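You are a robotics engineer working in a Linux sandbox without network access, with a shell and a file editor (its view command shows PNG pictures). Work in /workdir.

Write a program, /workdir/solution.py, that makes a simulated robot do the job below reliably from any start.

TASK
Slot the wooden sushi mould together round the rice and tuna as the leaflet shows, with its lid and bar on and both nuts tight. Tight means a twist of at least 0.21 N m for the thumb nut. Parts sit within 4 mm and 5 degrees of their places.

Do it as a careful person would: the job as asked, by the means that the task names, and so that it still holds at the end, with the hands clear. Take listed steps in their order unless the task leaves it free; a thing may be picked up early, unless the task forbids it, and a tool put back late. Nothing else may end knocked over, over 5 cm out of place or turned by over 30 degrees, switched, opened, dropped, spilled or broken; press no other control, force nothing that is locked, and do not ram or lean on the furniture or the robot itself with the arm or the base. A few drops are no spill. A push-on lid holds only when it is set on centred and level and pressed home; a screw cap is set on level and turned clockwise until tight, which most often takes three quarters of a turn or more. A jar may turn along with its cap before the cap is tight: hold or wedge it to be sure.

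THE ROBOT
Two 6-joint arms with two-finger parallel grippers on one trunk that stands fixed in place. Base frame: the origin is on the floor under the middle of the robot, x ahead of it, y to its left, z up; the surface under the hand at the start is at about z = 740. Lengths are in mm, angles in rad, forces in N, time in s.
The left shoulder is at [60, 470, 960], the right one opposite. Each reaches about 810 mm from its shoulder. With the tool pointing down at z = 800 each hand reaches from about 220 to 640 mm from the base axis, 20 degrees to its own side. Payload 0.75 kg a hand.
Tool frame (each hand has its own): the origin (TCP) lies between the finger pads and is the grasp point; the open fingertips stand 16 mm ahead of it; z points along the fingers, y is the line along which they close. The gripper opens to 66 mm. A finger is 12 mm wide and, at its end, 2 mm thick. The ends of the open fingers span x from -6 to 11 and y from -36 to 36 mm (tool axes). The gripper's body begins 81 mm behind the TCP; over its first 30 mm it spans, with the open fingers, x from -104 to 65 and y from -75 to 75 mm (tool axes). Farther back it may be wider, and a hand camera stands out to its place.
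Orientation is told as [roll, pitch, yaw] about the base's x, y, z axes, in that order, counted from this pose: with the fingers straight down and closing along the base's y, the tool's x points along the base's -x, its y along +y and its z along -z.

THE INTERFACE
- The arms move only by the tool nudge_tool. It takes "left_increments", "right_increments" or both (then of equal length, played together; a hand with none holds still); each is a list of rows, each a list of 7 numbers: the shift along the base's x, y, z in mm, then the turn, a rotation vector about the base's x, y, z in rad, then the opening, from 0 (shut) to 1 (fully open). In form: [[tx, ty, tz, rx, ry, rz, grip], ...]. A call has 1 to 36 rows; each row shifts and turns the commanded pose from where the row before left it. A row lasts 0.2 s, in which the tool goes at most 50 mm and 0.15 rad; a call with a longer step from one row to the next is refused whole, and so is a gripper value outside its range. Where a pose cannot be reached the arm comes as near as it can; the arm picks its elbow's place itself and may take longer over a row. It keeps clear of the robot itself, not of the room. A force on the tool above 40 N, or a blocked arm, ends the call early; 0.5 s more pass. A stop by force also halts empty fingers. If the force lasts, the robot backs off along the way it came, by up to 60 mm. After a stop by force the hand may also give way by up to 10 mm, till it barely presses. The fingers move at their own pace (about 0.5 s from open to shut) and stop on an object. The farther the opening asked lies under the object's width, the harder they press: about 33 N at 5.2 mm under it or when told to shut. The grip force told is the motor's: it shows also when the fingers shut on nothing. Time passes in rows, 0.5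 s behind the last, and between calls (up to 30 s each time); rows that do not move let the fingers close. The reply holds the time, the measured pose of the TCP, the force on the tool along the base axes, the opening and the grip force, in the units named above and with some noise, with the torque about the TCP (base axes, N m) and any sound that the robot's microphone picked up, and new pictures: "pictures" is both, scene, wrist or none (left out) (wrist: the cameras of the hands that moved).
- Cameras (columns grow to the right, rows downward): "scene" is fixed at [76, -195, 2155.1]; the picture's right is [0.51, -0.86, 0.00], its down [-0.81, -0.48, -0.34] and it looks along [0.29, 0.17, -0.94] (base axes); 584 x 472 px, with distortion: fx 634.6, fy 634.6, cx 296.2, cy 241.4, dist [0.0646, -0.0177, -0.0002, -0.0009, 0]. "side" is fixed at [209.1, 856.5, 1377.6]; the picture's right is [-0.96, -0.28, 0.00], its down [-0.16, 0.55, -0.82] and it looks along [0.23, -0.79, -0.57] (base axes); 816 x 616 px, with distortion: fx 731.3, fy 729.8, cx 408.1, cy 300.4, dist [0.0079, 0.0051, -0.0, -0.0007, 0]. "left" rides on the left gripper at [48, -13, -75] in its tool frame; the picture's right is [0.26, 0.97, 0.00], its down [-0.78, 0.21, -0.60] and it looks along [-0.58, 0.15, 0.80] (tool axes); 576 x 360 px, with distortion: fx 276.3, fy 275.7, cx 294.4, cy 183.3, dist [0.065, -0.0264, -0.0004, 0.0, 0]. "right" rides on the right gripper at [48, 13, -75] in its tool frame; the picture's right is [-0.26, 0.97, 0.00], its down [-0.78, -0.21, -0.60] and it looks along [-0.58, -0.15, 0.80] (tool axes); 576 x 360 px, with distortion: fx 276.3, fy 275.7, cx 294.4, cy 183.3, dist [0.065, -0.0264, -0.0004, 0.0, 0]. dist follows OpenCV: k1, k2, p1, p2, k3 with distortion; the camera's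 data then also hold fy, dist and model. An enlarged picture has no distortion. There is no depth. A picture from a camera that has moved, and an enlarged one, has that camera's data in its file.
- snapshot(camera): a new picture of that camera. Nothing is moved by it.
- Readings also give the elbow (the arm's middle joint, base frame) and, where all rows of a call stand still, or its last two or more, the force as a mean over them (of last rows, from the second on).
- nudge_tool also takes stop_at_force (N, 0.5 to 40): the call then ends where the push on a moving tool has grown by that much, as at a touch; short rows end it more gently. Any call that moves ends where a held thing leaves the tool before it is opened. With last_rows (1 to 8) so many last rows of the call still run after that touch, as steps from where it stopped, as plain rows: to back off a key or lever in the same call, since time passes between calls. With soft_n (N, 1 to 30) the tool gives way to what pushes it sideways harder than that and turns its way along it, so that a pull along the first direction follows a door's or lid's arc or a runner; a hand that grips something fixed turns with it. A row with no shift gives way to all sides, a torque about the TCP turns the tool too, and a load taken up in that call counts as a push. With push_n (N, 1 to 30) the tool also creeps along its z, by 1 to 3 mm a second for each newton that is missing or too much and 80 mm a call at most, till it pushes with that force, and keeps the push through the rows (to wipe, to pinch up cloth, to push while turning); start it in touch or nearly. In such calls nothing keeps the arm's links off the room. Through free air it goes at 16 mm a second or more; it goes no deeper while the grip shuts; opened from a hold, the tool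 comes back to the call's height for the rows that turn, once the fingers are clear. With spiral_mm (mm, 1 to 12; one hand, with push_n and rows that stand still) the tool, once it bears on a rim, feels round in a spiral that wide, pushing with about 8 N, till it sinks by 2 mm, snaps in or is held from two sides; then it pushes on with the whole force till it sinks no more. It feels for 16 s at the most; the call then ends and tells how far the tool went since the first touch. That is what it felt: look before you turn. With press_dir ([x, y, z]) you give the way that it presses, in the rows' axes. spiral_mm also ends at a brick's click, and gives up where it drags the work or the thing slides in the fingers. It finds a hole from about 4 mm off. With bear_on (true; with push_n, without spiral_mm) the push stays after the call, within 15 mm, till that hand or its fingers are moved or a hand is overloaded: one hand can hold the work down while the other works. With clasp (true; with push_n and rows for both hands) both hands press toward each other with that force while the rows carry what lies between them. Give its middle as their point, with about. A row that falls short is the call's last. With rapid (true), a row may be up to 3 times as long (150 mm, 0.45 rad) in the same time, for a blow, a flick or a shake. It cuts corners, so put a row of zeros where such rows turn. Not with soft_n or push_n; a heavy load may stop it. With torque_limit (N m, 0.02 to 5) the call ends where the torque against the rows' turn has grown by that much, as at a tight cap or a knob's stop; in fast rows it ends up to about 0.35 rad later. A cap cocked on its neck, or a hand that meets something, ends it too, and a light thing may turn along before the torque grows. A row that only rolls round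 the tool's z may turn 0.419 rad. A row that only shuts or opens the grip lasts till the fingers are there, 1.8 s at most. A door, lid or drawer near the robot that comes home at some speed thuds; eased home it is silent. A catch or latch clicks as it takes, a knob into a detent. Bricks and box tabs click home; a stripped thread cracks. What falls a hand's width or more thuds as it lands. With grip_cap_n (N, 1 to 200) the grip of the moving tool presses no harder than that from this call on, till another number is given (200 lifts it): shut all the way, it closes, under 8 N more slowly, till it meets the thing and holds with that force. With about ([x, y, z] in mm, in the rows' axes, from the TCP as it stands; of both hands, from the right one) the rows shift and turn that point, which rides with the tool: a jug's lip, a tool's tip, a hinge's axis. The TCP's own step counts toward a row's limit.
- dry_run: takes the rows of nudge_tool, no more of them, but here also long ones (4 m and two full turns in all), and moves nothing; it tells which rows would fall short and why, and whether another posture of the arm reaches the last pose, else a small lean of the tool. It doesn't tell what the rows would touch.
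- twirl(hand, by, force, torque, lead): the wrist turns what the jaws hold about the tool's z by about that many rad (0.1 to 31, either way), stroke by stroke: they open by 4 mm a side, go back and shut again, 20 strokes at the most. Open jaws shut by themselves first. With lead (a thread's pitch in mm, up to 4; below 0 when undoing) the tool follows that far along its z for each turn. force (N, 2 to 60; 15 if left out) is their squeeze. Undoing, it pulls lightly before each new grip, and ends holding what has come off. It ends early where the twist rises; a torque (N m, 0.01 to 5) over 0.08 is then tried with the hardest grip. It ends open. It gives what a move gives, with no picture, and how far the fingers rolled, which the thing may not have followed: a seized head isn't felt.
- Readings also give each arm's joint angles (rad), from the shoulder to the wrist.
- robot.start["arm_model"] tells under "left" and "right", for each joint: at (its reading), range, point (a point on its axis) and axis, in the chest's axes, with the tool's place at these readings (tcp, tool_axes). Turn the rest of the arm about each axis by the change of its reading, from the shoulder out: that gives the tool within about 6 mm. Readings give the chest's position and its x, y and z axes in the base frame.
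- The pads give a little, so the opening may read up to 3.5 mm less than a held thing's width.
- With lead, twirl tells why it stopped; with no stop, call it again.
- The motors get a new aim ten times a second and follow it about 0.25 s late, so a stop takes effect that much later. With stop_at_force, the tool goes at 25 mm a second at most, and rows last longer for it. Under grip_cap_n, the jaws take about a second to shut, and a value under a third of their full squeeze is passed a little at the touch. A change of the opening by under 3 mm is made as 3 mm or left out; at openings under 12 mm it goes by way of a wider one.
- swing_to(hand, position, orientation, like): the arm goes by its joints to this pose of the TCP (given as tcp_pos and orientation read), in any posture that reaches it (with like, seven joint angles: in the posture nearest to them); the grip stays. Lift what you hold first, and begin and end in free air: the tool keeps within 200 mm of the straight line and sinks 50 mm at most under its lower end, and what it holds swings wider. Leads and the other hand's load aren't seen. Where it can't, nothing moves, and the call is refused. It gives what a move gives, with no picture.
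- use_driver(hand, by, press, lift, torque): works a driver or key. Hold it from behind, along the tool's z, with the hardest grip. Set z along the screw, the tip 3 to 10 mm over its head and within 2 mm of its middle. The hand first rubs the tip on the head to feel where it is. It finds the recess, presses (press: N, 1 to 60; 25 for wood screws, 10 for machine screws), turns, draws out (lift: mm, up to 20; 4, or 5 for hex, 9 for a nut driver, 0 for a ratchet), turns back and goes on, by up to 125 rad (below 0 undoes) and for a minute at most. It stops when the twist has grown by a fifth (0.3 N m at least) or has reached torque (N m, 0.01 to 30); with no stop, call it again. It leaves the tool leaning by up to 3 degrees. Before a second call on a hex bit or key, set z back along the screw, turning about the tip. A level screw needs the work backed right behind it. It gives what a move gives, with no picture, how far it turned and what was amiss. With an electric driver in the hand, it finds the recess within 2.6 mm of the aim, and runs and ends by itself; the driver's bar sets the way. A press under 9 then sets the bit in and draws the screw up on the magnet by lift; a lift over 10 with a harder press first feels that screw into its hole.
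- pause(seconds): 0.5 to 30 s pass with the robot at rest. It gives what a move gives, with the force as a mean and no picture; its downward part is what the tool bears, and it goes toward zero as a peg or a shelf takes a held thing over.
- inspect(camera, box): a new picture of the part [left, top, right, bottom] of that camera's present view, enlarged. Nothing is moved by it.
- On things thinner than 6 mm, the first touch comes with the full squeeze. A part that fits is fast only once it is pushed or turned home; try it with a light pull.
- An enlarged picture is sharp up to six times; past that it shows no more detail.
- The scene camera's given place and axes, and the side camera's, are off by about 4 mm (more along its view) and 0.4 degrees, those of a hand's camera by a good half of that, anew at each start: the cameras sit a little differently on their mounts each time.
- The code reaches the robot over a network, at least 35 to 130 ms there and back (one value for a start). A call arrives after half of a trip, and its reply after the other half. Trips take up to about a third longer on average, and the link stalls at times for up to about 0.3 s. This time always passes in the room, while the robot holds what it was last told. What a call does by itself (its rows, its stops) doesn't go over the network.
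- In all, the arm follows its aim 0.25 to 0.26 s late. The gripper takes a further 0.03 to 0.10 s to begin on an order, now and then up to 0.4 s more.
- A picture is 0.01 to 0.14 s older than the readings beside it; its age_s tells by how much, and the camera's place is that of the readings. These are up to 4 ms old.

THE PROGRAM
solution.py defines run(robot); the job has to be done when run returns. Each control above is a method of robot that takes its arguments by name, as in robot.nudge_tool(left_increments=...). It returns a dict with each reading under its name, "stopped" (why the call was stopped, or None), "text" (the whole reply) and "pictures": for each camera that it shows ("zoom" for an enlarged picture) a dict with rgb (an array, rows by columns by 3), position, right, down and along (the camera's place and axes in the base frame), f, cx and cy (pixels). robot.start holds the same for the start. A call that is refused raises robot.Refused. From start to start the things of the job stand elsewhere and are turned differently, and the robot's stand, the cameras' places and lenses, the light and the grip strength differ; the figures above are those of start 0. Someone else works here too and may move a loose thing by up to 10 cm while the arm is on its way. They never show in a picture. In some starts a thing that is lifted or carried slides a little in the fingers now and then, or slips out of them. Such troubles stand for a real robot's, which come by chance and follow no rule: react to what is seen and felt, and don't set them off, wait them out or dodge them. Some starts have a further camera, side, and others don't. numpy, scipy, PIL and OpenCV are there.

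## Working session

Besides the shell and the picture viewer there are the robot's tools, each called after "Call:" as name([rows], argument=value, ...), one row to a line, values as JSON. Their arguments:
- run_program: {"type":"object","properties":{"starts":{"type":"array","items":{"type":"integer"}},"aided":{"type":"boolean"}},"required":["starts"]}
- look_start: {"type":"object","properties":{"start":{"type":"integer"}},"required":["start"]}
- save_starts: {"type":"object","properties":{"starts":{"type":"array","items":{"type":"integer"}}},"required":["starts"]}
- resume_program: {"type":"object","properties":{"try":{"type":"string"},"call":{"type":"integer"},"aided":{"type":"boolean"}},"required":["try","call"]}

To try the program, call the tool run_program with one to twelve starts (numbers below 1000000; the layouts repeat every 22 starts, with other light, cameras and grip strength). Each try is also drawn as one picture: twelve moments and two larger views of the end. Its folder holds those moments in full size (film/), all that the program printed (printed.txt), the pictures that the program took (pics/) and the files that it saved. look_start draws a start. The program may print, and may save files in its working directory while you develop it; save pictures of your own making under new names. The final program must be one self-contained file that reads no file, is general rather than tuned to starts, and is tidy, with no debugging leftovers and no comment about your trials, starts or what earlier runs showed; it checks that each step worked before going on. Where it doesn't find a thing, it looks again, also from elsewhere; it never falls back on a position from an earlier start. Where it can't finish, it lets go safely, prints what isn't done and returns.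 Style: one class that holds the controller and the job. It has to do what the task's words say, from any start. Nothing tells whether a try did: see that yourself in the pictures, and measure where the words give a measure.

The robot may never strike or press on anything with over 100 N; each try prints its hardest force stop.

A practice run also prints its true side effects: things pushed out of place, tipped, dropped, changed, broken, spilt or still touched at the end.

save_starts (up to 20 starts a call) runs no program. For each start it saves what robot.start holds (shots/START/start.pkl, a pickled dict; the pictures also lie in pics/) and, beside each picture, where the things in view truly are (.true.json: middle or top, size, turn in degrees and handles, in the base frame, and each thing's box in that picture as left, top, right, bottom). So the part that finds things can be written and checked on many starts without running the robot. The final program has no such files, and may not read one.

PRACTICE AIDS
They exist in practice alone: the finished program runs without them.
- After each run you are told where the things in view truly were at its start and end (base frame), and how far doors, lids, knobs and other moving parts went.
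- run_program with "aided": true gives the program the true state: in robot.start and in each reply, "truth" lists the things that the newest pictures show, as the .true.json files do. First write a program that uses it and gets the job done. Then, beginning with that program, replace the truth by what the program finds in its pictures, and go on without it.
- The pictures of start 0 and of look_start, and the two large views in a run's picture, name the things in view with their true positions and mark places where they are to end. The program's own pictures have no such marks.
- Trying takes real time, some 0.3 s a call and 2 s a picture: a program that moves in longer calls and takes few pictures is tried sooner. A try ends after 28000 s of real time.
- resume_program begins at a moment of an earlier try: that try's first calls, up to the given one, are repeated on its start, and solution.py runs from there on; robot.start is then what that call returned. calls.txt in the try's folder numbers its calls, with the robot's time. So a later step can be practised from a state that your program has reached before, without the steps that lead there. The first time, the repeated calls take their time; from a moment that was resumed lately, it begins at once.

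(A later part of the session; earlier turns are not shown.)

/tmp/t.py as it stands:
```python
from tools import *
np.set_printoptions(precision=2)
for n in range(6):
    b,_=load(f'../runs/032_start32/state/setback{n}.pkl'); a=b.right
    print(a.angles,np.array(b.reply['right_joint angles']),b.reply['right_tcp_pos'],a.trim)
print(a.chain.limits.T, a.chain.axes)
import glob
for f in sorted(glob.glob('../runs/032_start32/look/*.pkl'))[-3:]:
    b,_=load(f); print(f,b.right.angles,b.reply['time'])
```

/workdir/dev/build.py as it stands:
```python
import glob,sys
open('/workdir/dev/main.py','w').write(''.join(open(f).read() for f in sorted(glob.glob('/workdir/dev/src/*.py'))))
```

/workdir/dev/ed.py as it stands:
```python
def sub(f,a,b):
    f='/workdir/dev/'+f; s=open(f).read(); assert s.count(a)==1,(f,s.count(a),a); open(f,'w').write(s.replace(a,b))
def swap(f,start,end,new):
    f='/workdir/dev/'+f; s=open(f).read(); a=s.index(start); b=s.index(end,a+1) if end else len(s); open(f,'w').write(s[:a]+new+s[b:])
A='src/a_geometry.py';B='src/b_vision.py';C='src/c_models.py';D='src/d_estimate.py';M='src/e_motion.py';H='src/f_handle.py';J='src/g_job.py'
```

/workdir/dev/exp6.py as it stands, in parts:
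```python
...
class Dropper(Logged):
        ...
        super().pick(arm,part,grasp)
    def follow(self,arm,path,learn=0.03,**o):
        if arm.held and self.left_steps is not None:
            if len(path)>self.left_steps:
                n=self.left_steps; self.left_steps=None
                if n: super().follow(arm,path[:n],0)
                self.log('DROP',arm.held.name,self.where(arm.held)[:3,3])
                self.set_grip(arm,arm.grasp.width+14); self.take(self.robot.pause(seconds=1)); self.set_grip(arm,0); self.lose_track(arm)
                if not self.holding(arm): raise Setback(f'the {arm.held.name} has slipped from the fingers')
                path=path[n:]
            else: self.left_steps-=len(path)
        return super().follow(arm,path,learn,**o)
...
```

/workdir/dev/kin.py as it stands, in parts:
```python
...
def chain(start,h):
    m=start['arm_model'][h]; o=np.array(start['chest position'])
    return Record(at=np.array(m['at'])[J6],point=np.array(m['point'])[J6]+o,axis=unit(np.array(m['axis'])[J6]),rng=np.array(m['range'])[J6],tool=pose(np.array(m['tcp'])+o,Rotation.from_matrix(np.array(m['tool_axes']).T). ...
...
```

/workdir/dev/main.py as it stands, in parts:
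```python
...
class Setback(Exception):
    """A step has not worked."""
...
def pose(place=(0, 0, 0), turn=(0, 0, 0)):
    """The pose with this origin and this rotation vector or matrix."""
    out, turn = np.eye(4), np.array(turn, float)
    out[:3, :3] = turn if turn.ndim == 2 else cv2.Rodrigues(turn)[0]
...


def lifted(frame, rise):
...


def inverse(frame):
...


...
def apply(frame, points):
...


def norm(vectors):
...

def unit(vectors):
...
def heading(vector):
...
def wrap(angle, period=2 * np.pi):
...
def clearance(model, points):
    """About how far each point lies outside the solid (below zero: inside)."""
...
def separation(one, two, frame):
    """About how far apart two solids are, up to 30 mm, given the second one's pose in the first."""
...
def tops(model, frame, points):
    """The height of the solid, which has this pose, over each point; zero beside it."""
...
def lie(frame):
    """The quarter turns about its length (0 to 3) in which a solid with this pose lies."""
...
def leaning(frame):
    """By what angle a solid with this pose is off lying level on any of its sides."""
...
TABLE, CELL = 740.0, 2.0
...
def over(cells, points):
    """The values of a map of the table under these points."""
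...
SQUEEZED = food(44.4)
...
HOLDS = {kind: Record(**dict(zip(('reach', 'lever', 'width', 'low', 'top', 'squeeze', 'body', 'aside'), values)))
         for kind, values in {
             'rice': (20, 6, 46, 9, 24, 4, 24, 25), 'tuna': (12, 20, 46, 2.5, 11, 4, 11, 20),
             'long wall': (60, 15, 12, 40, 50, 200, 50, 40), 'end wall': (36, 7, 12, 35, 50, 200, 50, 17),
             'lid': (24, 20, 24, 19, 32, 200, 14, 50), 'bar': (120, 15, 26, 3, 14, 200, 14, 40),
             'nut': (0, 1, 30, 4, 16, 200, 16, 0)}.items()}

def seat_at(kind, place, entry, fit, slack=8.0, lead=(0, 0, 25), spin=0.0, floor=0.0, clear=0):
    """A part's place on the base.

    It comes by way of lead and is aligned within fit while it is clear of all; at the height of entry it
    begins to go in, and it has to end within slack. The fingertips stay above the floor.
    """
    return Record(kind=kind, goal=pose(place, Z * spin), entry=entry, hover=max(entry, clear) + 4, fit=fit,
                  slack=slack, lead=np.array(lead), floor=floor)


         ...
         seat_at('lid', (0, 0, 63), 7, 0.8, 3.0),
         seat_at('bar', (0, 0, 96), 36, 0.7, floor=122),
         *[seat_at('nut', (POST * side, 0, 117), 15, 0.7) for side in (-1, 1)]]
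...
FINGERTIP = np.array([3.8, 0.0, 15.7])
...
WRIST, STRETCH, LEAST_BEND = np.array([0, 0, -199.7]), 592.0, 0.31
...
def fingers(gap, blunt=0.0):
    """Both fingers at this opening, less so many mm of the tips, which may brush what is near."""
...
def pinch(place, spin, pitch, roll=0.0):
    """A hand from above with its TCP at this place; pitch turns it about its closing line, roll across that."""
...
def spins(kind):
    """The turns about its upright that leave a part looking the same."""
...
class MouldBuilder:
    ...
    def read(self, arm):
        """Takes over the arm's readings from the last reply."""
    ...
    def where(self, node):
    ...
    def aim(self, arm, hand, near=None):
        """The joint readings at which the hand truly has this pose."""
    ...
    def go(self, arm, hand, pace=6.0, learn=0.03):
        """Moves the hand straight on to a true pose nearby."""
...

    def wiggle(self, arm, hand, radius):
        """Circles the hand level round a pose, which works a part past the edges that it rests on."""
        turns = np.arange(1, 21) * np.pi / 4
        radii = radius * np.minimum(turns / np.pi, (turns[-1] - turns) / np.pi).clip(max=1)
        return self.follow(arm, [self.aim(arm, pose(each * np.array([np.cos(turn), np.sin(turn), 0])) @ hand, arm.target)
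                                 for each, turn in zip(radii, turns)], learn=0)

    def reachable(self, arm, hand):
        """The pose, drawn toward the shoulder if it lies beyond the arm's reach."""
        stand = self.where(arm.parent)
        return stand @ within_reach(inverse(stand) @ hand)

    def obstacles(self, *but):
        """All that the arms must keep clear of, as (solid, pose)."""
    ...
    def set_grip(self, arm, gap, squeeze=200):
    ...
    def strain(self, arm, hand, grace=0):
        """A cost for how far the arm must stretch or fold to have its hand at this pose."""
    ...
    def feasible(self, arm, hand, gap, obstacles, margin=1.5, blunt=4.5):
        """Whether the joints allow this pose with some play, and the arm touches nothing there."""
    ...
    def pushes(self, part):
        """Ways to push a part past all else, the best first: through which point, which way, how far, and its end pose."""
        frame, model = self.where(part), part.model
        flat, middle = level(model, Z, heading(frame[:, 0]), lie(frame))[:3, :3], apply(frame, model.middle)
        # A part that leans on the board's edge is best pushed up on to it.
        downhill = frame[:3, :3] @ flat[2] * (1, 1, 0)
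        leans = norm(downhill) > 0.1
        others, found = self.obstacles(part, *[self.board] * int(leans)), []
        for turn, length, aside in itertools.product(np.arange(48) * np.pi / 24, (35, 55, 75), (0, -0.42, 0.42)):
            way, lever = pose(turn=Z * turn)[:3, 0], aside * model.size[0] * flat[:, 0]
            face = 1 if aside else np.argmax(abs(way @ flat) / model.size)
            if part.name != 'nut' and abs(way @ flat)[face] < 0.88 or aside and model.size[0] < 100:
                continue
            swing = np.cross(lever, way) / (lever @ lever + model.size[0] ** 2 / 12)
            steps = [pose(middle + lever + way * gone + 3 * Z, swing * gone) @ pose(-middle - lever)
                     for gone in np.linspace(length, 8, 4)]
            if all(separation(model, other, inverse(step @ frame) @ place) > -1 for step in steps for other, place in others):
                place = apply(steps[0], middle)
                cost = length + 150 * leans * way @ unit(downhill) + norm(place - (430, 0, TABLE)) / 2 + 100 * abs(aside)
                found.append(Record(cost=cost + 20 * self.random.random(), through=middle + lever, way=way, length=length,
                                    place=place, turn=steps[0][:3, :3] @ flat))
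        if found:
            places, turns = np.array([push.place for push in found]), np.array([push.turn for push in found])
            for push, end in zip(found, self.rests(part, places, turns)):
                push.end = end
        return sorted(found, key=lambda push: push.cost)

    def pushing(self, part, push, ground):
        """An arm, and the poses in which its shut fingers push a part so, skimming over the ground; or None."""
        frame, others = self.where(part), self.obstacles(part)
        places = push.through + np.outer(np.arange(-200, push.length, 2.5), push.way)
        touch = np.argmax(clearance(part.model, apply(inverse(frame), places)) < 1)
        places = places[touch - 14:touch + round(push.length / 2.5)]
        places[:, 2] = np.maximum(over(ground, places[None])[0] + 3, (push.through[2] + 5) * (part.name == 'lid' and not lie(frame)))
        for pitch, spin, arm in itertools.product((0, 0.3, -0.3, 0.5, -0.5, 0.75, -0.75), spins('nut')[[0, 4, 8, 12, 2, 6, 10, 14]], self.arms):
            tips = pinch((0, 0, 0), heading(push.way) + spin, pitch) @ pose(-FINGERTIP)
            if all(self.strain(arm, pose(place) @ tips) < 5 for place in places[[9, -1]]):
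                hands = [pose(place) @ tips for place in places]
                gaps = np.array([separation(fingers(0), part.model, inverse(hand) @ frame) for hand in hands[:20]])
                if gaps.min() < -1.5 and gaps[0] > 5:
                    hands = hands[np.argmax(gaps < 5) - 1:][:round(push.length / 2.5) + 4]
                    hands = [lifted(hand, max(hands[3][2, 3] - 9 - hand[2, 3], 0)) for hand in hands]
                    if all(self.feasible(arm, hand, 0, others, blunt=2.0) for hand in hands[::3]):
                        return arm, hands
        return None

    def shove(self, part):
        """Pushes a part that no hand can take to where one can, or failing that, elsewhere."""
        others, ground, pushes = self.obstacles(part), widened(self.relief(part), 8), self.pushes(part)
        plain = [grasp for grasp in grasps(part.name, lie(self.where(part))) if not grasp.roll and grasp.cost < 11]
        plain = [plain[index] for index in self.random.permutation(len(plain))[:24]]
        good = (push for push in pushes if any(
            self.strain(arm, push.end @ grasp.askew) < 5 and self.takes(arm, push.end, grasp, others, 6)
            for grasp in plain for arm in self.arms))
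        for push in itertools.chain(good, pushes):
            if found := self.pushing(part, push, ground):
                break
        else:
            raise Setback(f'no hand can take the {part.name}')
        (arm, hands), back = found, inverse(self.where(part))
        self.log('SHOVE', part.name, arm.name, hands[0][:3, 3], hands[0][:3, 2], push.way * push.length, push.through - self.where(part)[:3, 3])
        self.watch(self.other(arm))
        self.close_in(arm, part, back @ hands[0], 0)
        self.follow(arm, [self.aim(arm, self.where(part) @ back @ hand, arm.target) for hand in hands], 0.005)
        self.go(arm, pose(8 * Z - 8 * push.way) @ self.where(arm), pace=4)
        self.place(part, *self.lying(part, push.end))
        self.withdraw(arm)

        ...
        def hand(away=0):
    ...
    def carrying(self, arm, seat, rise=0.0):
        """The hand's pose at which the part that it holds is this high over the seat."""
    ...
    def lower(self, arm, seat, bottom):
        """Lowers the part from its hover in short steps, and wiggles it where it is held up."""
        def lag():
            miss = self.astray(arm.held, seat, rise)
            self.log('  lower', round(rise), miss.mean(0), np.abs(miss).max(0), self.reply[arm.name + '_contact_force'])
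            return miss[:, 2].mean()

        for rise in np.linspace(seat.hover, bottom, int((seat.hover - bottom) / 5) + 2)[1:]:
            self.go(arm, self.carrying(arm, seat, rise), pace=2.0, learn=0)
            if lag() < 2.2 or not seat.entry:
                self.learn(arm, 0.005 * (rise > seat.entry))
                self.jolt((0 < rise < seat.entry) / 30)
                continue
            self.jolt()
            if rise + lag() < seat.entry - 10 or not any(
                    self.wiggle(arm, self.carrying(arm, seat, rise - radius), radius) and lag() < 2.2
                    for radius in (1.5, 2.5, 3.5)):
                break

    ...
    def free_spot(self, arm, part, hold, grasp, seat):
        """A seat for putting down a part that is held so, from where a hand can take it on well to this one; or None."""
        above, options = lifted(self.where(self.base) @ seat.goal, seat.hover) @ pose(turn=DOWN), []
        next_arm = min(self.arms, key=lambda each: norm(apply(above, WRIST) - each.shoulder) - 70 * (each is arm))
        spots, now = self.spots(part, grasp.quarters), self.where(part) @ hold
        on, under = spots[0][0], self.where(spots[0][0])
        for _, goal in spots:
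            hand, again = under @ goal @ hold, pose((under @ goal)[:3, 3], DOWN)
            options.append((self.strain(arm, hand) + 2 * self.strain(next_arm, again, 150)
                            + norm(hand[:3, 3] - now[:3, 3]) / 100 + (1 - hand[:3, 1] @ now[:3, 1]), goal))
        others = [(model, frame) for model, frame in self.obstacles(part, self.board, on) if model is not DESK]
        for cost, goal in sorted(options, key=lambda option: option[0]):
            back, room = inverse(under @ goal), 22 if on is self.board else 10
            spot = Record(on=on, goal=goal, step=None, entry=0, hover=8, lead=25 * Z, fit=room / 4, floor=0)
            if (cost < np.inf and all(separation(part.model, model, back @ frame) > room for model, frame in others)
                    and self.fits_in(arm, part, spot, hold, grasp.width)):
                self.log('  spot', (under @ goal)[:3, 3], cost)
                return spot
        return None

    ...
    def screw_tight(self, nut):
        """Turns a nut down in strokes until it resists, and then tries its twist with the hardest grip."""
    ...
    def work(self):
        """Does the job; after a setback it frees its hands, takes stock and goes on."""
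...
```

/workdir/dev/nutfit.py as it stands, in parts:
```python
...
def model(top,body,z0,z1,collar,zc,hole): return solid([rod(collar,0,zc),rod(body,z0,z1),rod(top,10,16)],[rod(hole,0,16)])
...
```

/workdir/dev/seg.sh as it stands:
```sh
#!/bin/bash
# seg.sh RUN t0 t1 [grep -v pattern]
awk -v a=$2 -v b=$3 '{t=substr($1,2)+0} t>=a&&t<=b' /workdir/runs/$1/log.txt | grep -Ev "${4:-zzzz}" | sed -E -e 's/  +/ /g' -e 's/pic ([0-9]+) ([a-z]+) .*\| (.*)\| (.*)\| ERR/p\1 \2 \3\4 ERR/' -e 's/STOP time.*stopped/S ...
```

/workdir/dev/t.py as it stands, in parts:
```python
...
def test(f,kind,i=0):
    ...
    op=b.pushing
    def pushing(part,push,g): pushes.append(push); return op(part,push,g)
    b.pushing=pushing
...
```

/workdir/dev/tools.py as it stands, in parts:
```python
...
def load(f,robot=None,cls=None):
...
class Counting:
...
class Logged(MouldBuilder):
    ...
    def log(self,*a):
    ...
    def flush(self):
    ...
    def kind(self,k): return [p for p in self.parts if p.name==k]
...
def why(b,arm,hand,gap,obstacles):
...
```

```bash
cd /workdir/dev; cat > e.py <<'E'
from ed import *
sub(H,"touch = np.argmax(clearance(part.model, apply(inverse(frame), places)) < 1)","touch = np.argmax((abs(apply(inverse(frame), places) - part.model.middle) < part.model.size / 2 + 1).all(1))")
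E
python e.py; python build.py; cat > t2.py <<'E'
from tools import *
b,_=load('../runs/033_start21/state/setback1.pkl'); part=b.kind('bar')[0]
print(b.where(part), b.where(b.board)[:3,3])
P=b.pushes(part); print(len(P))
for p in P:
    if p.length==35 and p.way[0]<-.98:
        print(p.through,p.way,p.cost)
        for arm in b.arms:
            best=min((norm(apply(pose(p.through-p.way*22)@pinch((0,0,0),heading(p.way)+s,pi)@pose(-FINGERTIP),WRIST)-arm.shoulder),s,pi) for s in spins('nut')[::2] for pi in (.5,.75,.9)); print('   ',arm.name,np.round(best,2).tolist())
E
python t2.py
```

```text
[[ -0.    1.   -0.  659.9]
 [ -1.   -0.    0.   30.8]
 [  0.    0.    1.  749.8]
 [  0.    0.    0.    1. ]] [559.2  61.8 740.1]
110
[659.8  30.8 756.8] [-1.  0.  0.] 136.88646059178546
    left [597.6, 5.5, 0.9]
    right [632.71, 0.79, 0.9]
[659.8  30.8 756.8] [-1.   0.1  0. ] 139.55005812475852
    left [605.51, 5.5, 0.9]
    right [629.59, 0.79, 0.9]
[659.8  30.8 756.8] [-1.  -0.1  0. ] 147.87673738169033
    left [592.84, 5.5, 0.9]
    right [639.04, 0.79, 0.9]
[656.3 -90.9 756.8] [-1.  -0.1  0. ] 190.7542549361744
    left [666.14, 5.5, 0.9]
    right [574.43, 0.79, 0.9]
[663.3 152.6 756.8] [-1.  -0.1  0. ] 192.6668478106914
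    left [537.44, 5.5, 0.9]
    right [718.65, 0.79, 0.9]
[663.3 152.6 756.8] [-1.   0.1  0. ] 195.39887247039917
    left [548.92, 0.0, 0.9]
    right [714.52, 0.79, 0.9]
[656.3 -90.9 756.8] [-1.  0.  0.] 196.6555439709279
    left [667.77, 5.5, 0.9]
    right [564.93, 0.79, 0.9]
[663.3 152.6 756.8] [-1.  0.  0.] 197.25087287847052
    left [545.9, 5.5, 0.9]
    right [714.97, 0.79, 0.9]
[656.3 -90.9 756.8] [-1.   0.1  0. ] 201.72790158788098
    left [672.62, 5.5, 0.9]
    right [558.48, 0.79, 0.9]
```

```bash
cd /workdir/dev; cat > t2.py <<'E'
from tools import *
np.set_printoptions(precision=2)
b,_=load('../runs/033_start21/state/setback1.pkl'); part=b.kind('bar')[0]
O=b.obstacles(part); arm=b.left
for s in spins('nut')[[0,1,2,3,13,14,15]]:
    for pi in (.5,.6,.7,.8):
        h=pose((686,152,752))@pinch((0,0,0),np.pi+s,pi)@pose(-FINGERTIP); d=norm(apply(h,WRIST)-arm.shoulder)
        if d<595: print(round(s,2),pi,round(d),b.feasible(arm,h,0,O,blunt=2.),why(b,arm,h,0,O))
E
python t2.py
```

```text
0.0 0.6 594 False ([0.57, 1.36, 0.34, -0.41, 1.01, -2.4], np.float64(2.7), ('fing', 'board'))
0.0 0.7 581 False ([0.58, 1.23, 0.64, -0.58, 0.79, -2.22], np.float64(1.9), ('fing', 'board'))
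0.0 0.8 570 False ([0.6, 1.19, 0.79, -0.8, 0.66, -1.99], np.float64(-8.4), ('body', 'board'))
5.11 0.8 595 False ([0.3, 1.42, 0.32, 0.7, 1.02, 2.01], np.float64(-8.4), ('body', 'board'))
5.5 0.6 586 False ([0.41, 1.25, 0.56, 0.27, 0.84, 2.64], np.float64(2.7), ('fing', 'board'))
5.5 0.7 571 False ([0.4, 1.17, 0.77, 0.43, 0.64, 2.48], np.float64(2.0), ('fing', 'board'))
5.5 0.8 558 False ([0.39, 1.13, 0.91, 0.68, 0.5, 2.23], np.float64(-8.3), ('body', 'board'))
5.89 0.6 579 False ([0.49, 1.2, 0.67, -0.11, 0.73, -2.97], np.float64(2.7), ('fing', 'board'))
5.89 0.7 563 False ([0.49, 1.13, 0.86, -0.17, 0.51, -2.91], np.float64(2.0), ('fing', 'board'))
5.89 0.8 549 False ([0.5, 1.09, 0.99, -0.29, 0.33, -2.78], np.float64(-8.3), ('body', 'board'))
```

```bash
cd /workdir/dev; cat > e.py <<'E'
from ed import *
sub(H,"""        for pitch, spin, arm in itertools.product((0, 0.3, -0.3, 0.5, -0.5, 0.75, -0.75), spins('nut')[[0, 4, 8, 12, 2, 6, 10, 14]], self.arms):
""","""        leans = sorted(itertools.product(np.linspace(-0.9, 0.9, 13), spins('nut')),
                       key=lambda lean: abs(lean[0]) + abs(wrap(lean[1], np.pi / 2)) / 2)
        for (pitch, spin), arm in itertools.product(leans, self.arms):
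""")
E
python e.py; python build.py; python t.py
```

```text
plan False 0.1
SHOVE bar left [654.5 190.5 767.3] [ 0.5 -0.2 -0.8] [ -0. -35.   0.] [-0.1  0.   7. ]
ok 35 3.0 [659.8  -4.2 749.7] -91.64482596518177
then False
plan False 0.0
SHOVE tuna left [693.3 390.6 757.9] [ 0.3  0.  -1. ] [-34.7  -4.6   0. ] [1.6 0.1 5.3]
ok 1 0.5 [622.2 381.2 749.8] -93.4556846193168
PLAN tuna left cost 2.3 direct [-6.1  0.  20.9] pitch 0.15 roll -0.1 lie 0 gap 62
then True
plan False 1.7
SHOVE tuna left [559.4 406.3 768.4] [ 0.  0. -1.] [-32.3  13.4   0. ] [ 0.1 -0.1  5.5]
ok 1 0.8 [480.1 443.3 740.4] 0.5550765561566346
PLAN tuna left cost 1.8 direct [ 3.1  0.  20.9] pitch 0.15 roll -0.1 lie 0 gap 62
then True
```

```bash
cd /workdir/dev; cat > e.py <<'E'
from ed import *
swap(H,"    def pushing(","    def shove(",'''    def poking(self, places, turn):
        """Arms that reach these places with the fingertips, each with the hand's poses there; the most upright first."""
        leans = sorted(itertools.product(np.linspace(-0.9, 0.9, 13), spins('nut')),
                       key=lambda lean: abs(lean[0]) + abs(wrap(lean[1], np.pi / 2)) / 2)
        for (pitch, spin), arm in itertools.product(leans, self.arms):
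            tips = pinch((0, 0, 0), turn + spin, pitch) @ pose(-FINGERTIP)
            if all(self.strain(arm, pose(place) @ tips) < 5 for place in places[[0, -1]]):
                yield arm, [pose(place) @ tips for place in places]

    def pushing(self, part, push, ground):
        """Arms, and the poses in which their shut fingers push a part so: from behind it, or else bearing on its top."""
        frame, count = self.where(part), round(push.length / 2.5)
        places = push.through + np.outer(np.arange(-80, count) * 2.5, push.way)
        touch = np.argmax((abs(apply(inverse(frame), places) - part.model.middle) < part.model.size / 2 + 1).all(1))
        behind, above = places[touch - 10:touch + count].copy(), places[80:]
        behind[:, 2] = np.maximum(over(ground, behind[None])[0] + 3, (push.through[2] + 5) * (part.name == 'lid' and not lie(frame)))
        for arm, hands in self.poking(behind, heading(push.way)):
            gaps = np.array([separation(fingers(0), part.model, inverse(hand) @ frame) for hand in hands[:16]])
            if gaps.min() < -1.5 and gaps[0] > 5:
                hands = hands[np.argmax(gaps < 5) - 1:][:count + 4]
                yield arm, [lifted(hand, max(hands[3][2, 3] - 9 - hand[2, 3], 0)) for hand in hands]
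        if part.name not in SQUEEZED and leaning(frame) < 0.1:
            above[:, 2] = tops(part.model, frame, above[:1]) - 3
            yield from self.poking(np.r_[above[:1] + 8 * Z, above], heading(push.way))

''')
sub(H,"""        for push in itertools.chain(good, pushes):
            if found := self.pushing(part, push, ground):
                break
        else:
            raise Setback(f'no hand can take the {part.name}')
        (arm, hands), back = found, inverse(self.where(part))
""","""        ways = ((push, *way) for push in itertools.chain(good, pushes) for way in self.pushing(part, push, ground))
        for push, arm, hands in ways:
            if all(self.feasible(arm, hand, 0, others, blunt=2.0) for hand in hands[::3]):
                break
        else:
            raise Setback(f'no hand can take the {part.name}')
        back = inverse(self.where(part))
""")
sub(H,"""                place = apply(steps[0], middle)
                cost = length + 150 * leans * way @ unit(downhill) + norm(place - (430, 0, TABLE)) / 2 + 100 * abs(aside)
""","""                place, ends = apply(steps[0], middle), apply(steps[0] @ frame, np.outer((-1, 1), X * HOLDS[part.name].reach))
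                cost = length + 150 * leans * way @ unit(downhill) + norm(place - (430, 0, TABLE)) / 4 + 50 * abs(aside)
                cost += 2 * max(min(norm(ends - arm.shoulder).min() for arm in self.arms), 580)
""")
E
python e.py; python build.py; sed -i 's/def pushing(part,push,g): pushes.append(push); return op(part,push,g)/def pushing(part,push,g): pushes.append(push); return op(part,push,g)/' t.py; python t.py; grep MARK ../runs/033_start21/log.txt | tail -7 | head -3; cat exp4.py | head -30
```

```text
plan False 0.1
SHOVE bar left [658.3 155.5 783.5] [ 0.5 -0.3 -0.8] [-65.   37.5   0. ] [  3.4 121.8   7. ]
ok 6 1.1 [638.9  75.2 749.5] -70.55755549791567
PLAN bar left cost 8.0 direct [-37.9   0.   19. ] pitch -0.75 roll 0 lie 0 gap 42
then True
plan False 0.0
SHOVE tuna left [699.9 404.3 760.1] [ 0.3 -0.1 -1. ] [-69.3 -28.7   0. ] [1.6 0.1 5.3]
ok 4 1.6 [587.6 357.1 749.6] -93.45528096872741
PLAN tuna left cost 0.6 direct [ 6.8  0.  18.2] pitch 0.0 roll 0 lie 0 gap 62
then True
plan False 1.8
SHOVE tuna left [516.5 399.  768.2] [ 0.  0. -1.] [-4.6 34.7  0. ] [ 0.1 -0.1  5.5]
ok 1 0.6 [507.8 464.6 740.6] 0.5543031971938429
PLAN tuna left cost 0.2 direct [ 0.8  0.  18.2] pitch 0.0 roll 0 lie 0 gap 62
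then True
[987] MARK setback2 call 538
[1083] MARK ready call 563
[1083] MARK setback3 call 563
from tools import *
def run(robot):
    b=begin(robot); b.quiet=True
    try:
        for arm in b.arms: b.anchor(arm)
        for arm in b.arms: b.park(arm)
        b.photograph(b.scene); T=list(b.robot.truth)
        for t in robot.start['truth']:
            if not any(o['name']==t['name'] and norm(np.array(o['centre'])-t['centre'])<5 for o in T): T.append(t)
        pickle.dump((T,b.robot.truth),open('truth.pkl','wb'))
        for y0,y1 in ((-600,600),(-600,-130),(-235,235),(130,600)):
            b.photograph(b.scene,np.array([[x,y,760] for x in (190,740) for y in (y0,y1)]))
        b.from_truth(T); b.look(b.scene,[b.board])
        for arm in b.arms:
            b.find_fingertips(arm,b.photograph(arm.camera)); b.flush()
            for az,t in ((2.2,[450,0,760]),(2.9,[520,arm.side*300,760]),(1.0,[380,arm.side*280,760])):
                b.travel(arm,b.view_pose(arm,np.array(t),arm.side*az,1.0,360)); b.look(arm.camera)
            b.park(arm)
        b.mark('end')
    except Exception: print(traceback.format_exc()[-300:])
```

```bash
cd /workdir; grep MARK runs/033_start21/log.txt | sed -n '10,14p'; cat > dev/exp7.py <<'E'
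from tools import *
def resume(f,until=None):
    def run(robot):
        b,_=load('/workdir/runs/'+f,Counting(robot)); b.reply=robot.start; b.n=500
        if until:
            mark=b.mark
            class Done(Exception): pass
            def m(name):
                b.flush(); b.log('MARK',name)
                if name==until: raise Done()
            b.mark=m; b.save=lambda *a: None
        try: b.work()
        except Exception: b.log(traceback.format_exc()[-600:]); print(traceback.format_exc()[-200:])
        b.flush()
    return run
E
cat > solution.py <<'E'
import sys; sys.path.insert(0,'/workdir/dev')
from exp7 import resume
run=resume('033_start21/state/setback0.pkl','seat8')
E
```

```text
[820] MARK setback0 call 485
[892] MARK ready call 513
[892] MARK setback1 call 513
[987] MARK ready call 538
[987] MARK setback2 call 538
```

Call:
resume_program(try="033_start21", call=485, aided=true)

```text
start 21: the program ran to its end; ended at 1108 s after 137 calls; force stops 0; side effects: none; picture: runs/034_start21/film.png
truly, at the start (base frame, mm): mould base middle [442.0, 17.0, 815.0], turned 176.0 degrees; rice bar middle [368.0, 348.0, 757.0], turned 111.0 degrees; tuna slice middle [488.0, 270.0, 754.0], turned 67.0 degrees; tuna slice middle [598.0, 312.0, 754.0], turned -178.0 degrees; long wall middle [445.0, -220.0, 774.0], turned -90.0 degrees; long wall middle [500.0, -219.0, 774.0], turned -90.0 degrees; end wall middle [559.0, -174.0, 774.0], turned -90.0 degrees; end wall middle [614.0, -174.0, 774.0], turned -90.0 degrees; mould lid middle [646.0, 447.0, 765.0], turned -125.0 degrees; clamp bar middle [618.0, 61.0, 756.0], turned -90.0 degrees; thumb nut middle [702.0, -297.0, 757.0], turned 130.0 degrees; thumb nut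 middle [584.0, -274.0, 757.0], turned 142.0 degrees; black cutting board middle [558.0, 61.0, 748.0], turned -90.0 degrees
truly, at the end (base frame, mm): mould base middle [329.0, -27.0, 806.0], turned -90.0 degrees; rice bar middle [328.0, -27.0, 780.0], turned -90.0 degrees; tuna slice middle [328.0, 10.0, 797.0], turned -89.0 degrees; tuna slice middle [329.0, -67.0, 797.0], turned 91.0 degrees; long wall middle [298.0, -28.0, 785.0], turned 90.0 degrees; long wall middle [360.0, -27.0, 785.0], turned -90.0 degrees; end wall middle [329.0, -113.0, 785.0], turned 180.0 degrees; end wall middle [329.0, 58.0, 785.0], turned 180.0 degrees; mould lid middle [329.0, -28.0, 819.0], turned 90.0 degrees; clamp bar middle [329.0, -28.0, 843.0], turned -89.0 degrees; thumb nut middle [702.0, -297.0, 757.0], turned 130.0 degrees; thumb nut middle [584.0, -274.0, 757.0], turned 142.0 degrees; black cutting board middle [558.0, 61.0, 748.0], turned -90.0 degrees
eat)}')
    ~~~~~~~~~^^^^^^^^^^^^^^^^^^^^^^^^^^^^
  File "/workdir/dev/exp7.py", line 10, in m
    if name==until: raise Done()
                    ^^^^^^^^^^^^
exp7.resume.<locals>.run.<locals>.Done
```

```bash
cd /workdir; bash dev/seg.sh 034_start21 850 1110 "MARK|pic|p[0-9]+ |travel|lower|clues|align|excess|searched| find" 170 | head -40
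```

```text
[857] FOUND bar closely [660. 30.6 756.6] merit 0.77 up [-0.01, 0.0, 1.0] ERR[ 0.9 -0.7 0.7] yaw -0.6 tilt 0.7/0
[891] RECHECK lid [True, True, True] [0.4 0.4 0.3]
[891] sits lid [0.4 0.4 0.3]
[891] SHOVE bar left [658.1 154.8 783.4] [ 0.5 -0.2 -0.8] [-69.3 28.7 0. ] [ 3.4 121.8 7. ]
[912] close_in [ 0.2 0.1 -1.1]
[916] close_in [-0.4 1.3 -0.1]
[928] LOST bar
[956] FOUND bar closely [625.3 55.6 756.3] merit 0.75 up [-0.01, 0.0, 1.0] ERR[1.2 0.2 0.3] yaw 0.2 tilt 0.5/0
[989] RECHECK lid [True, True, True] [0.3 0.5 0.3]
[989] sits lid [0.3 0.5 0.3]
[989] PLAN bar left cost 8.6 direct [-37.9 0. 21.1] pitch -0.75 roll 0.1 lie 0 gap 42
[1005] close_in [1.1 0. 1.1]
[1009] close_in [-0.1 -1.5 2.2]
[1012] close_in [ 1. -0.8 2.3]
[1016] close_in [ 0.6 0.4 -0.6]
[1020] hold [True] 25.2 [ 37.2 0. -20.6 -0. -43.1 0. ]
[1028] hold [True, True] 25.2 [ 38.7 0.1 -18.7 0.4 -42.4 -0.4]
[1032] hold [True, True] 25.2 [ 38.8 0.1 -18.8 0.4 -42.4 -0.3]
[1040] hold [True, True] 25.2 [ 38.8 0.1 -18.9 0.3 -42.4 -0.3]
[1054] hold [True, True] 25.2 [ 38.9 0. -18.3 -0.3 -42.8 -0.1]
[1054] down [-0.7 -1. 24.2] [ 0.8 1.3 25.1] bottom 25.15
[1062] SHIFTED right bar [ -1. -0.5 -14.3 -0.6 4.1 0.3]
[1062] RELEASED bar True [-0.5 0.2 10.8 -0.9 4.7 0.2]
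[1076] press 5 [-0. 0.3 0.6] [-4.4, 5.1, 27.9]
[1081] press [ -0.3 -2.4 -13.4] [-4.7, 8.8, 0.2]
[1086] SHIFTED right bar [-0.3 -0.1 -2.1 -0.7 -0.8 0. ]
[1086] PRESSED bar True [-0.3 0.1 3.4 -1.2 1.5 0.3]
[1097] press 9 [ 1.8 -1.4 -4.2] [-2.0, 5.9, 12.3]
[1102] press [ 1.4 -3.9 -4.3] [-6.0, 9.3, 7.9]
[1108] PRESSED bar True [-0.1 -0.1 0.2 -0.8 0.1 0.3]
[1108] sits bar [0.2 0.8 0.7]
[1108] FINISH bar True [0.2 0.8 0.7]
[1108] Traceback (most recent call last):
```

```bash
cd /workdir/dev; cat > e.py <<'E'
from ed import *
sub(C,"seat_at('bar', (0, 0, 96), 36, 0.7, floor=122),","seat_at('bar', (0, 0, 96), 36, 0.7, ledge=21),")
sub(C,"floor=0.0, clear=0):","floor=0.0, clear=0, ledge=0):")
sub(C,"""begins to go in, and it has to end within slack. The fingertips stay above the floor.""","""begins to go in, at that of a ledge it may catch, and it has to end within slack. The fingertips stay
    above the floor.""")
sub(C,"lead=np.array(lead), floor=floor)","lead=np.array(lead), floor=floor, ledge=ledge)")
sub(H,"fit=room / 4, floor=0)","fit=room / 4, floor=0, ledge=0)")
sub(H,"""            self.go(arm, self.carrying(arm, seat, rise), pace=2.0, learn=0)
            if lag()""","""            self.go(arm, self.carrying(arm, seat, rise), pace=2.0, learn=0)
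            if 0 < seat.ledge - rise < 5:
                self.wiggle(arm, self.carrying(arm, seat, rise), 2.0)
            if lag()""")
swap(M,"    def wiggle(","    def reachable",'''    def wiggle(self, arm, hand, radius):
        """Moves the hand level in a rosette round a pose, which works a part past the edges that it rests on."""
        return self.follow(arm, [self.aim(arm, pose(radius * np.sin(4 * turn) * pose(turn=Z * turn)[:3, 0]) @ hand, arm.target)
                                 for turn in np.linspace(0, 2 * np.pi, 33)[1:]], learn=0)

''')
E
python e.py; python build.py; cd ..; cat > solution.py <<'E'
import sys; sys.path.insert(0,'/workdir/dev')
from exp6 import run
E
python -c "
import sys; sys.path.insert(0,'dev')
import exp6"; cat dev/exp6.py | sed -n 1,8p
```

```text
from tools import *
class Dropper(Logged):
    chance=0.4; left_steps=None; dropped=()
    def pick(self,arm,part,grasp):
        r=np.random.default_rng(); self.left_steps=None
        if self.next_seat() not in self.dropped and not part.failures>1 and r.random()<self.chance:
            self.left_steps=int(r.integers(7,34)); self.dropped=(*self.dropped,self.next_seat())
        super().pick(arm,part,grasp)
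```

```bash
cd /workdir/dev; python - <<'E'
s=open('exp6.py').read()
s=s.replace("r.integers(7,34)","r.integers(4,46)").replace("self.set_grip(arm,0); self.lose_track","self.set_grip(arm,0,HOLDS[arm.held.name].squeeze); self.lose_track")
s=s.replace("    def follow(","    def screw_tight(self,nut): pass\n    def follow(")
open('exp6.py','w').write(s)
E
cat > rep.sh <<'E'
#!/bin/bash
# rep.sh NNN : events of all starts of a run
for d in /workdir/runs/$1_start*; do echo "== ${d##*/}"; grep -E "${2:-DROP|SETBACK|closely|SHOVE|ADOPT|Traceback|Error|IN HAND|HANDOVER}" $d/log.txt | grep -v "has slipped" | sed -E 's/  +/ /g; s/FOUND (.*) closely/F \1/; s/merit/m/; s/SETBACK/SB/; s/\[ /[/g' | cut -c1-${3:-140}; done
E
```

```text
(no output)
```

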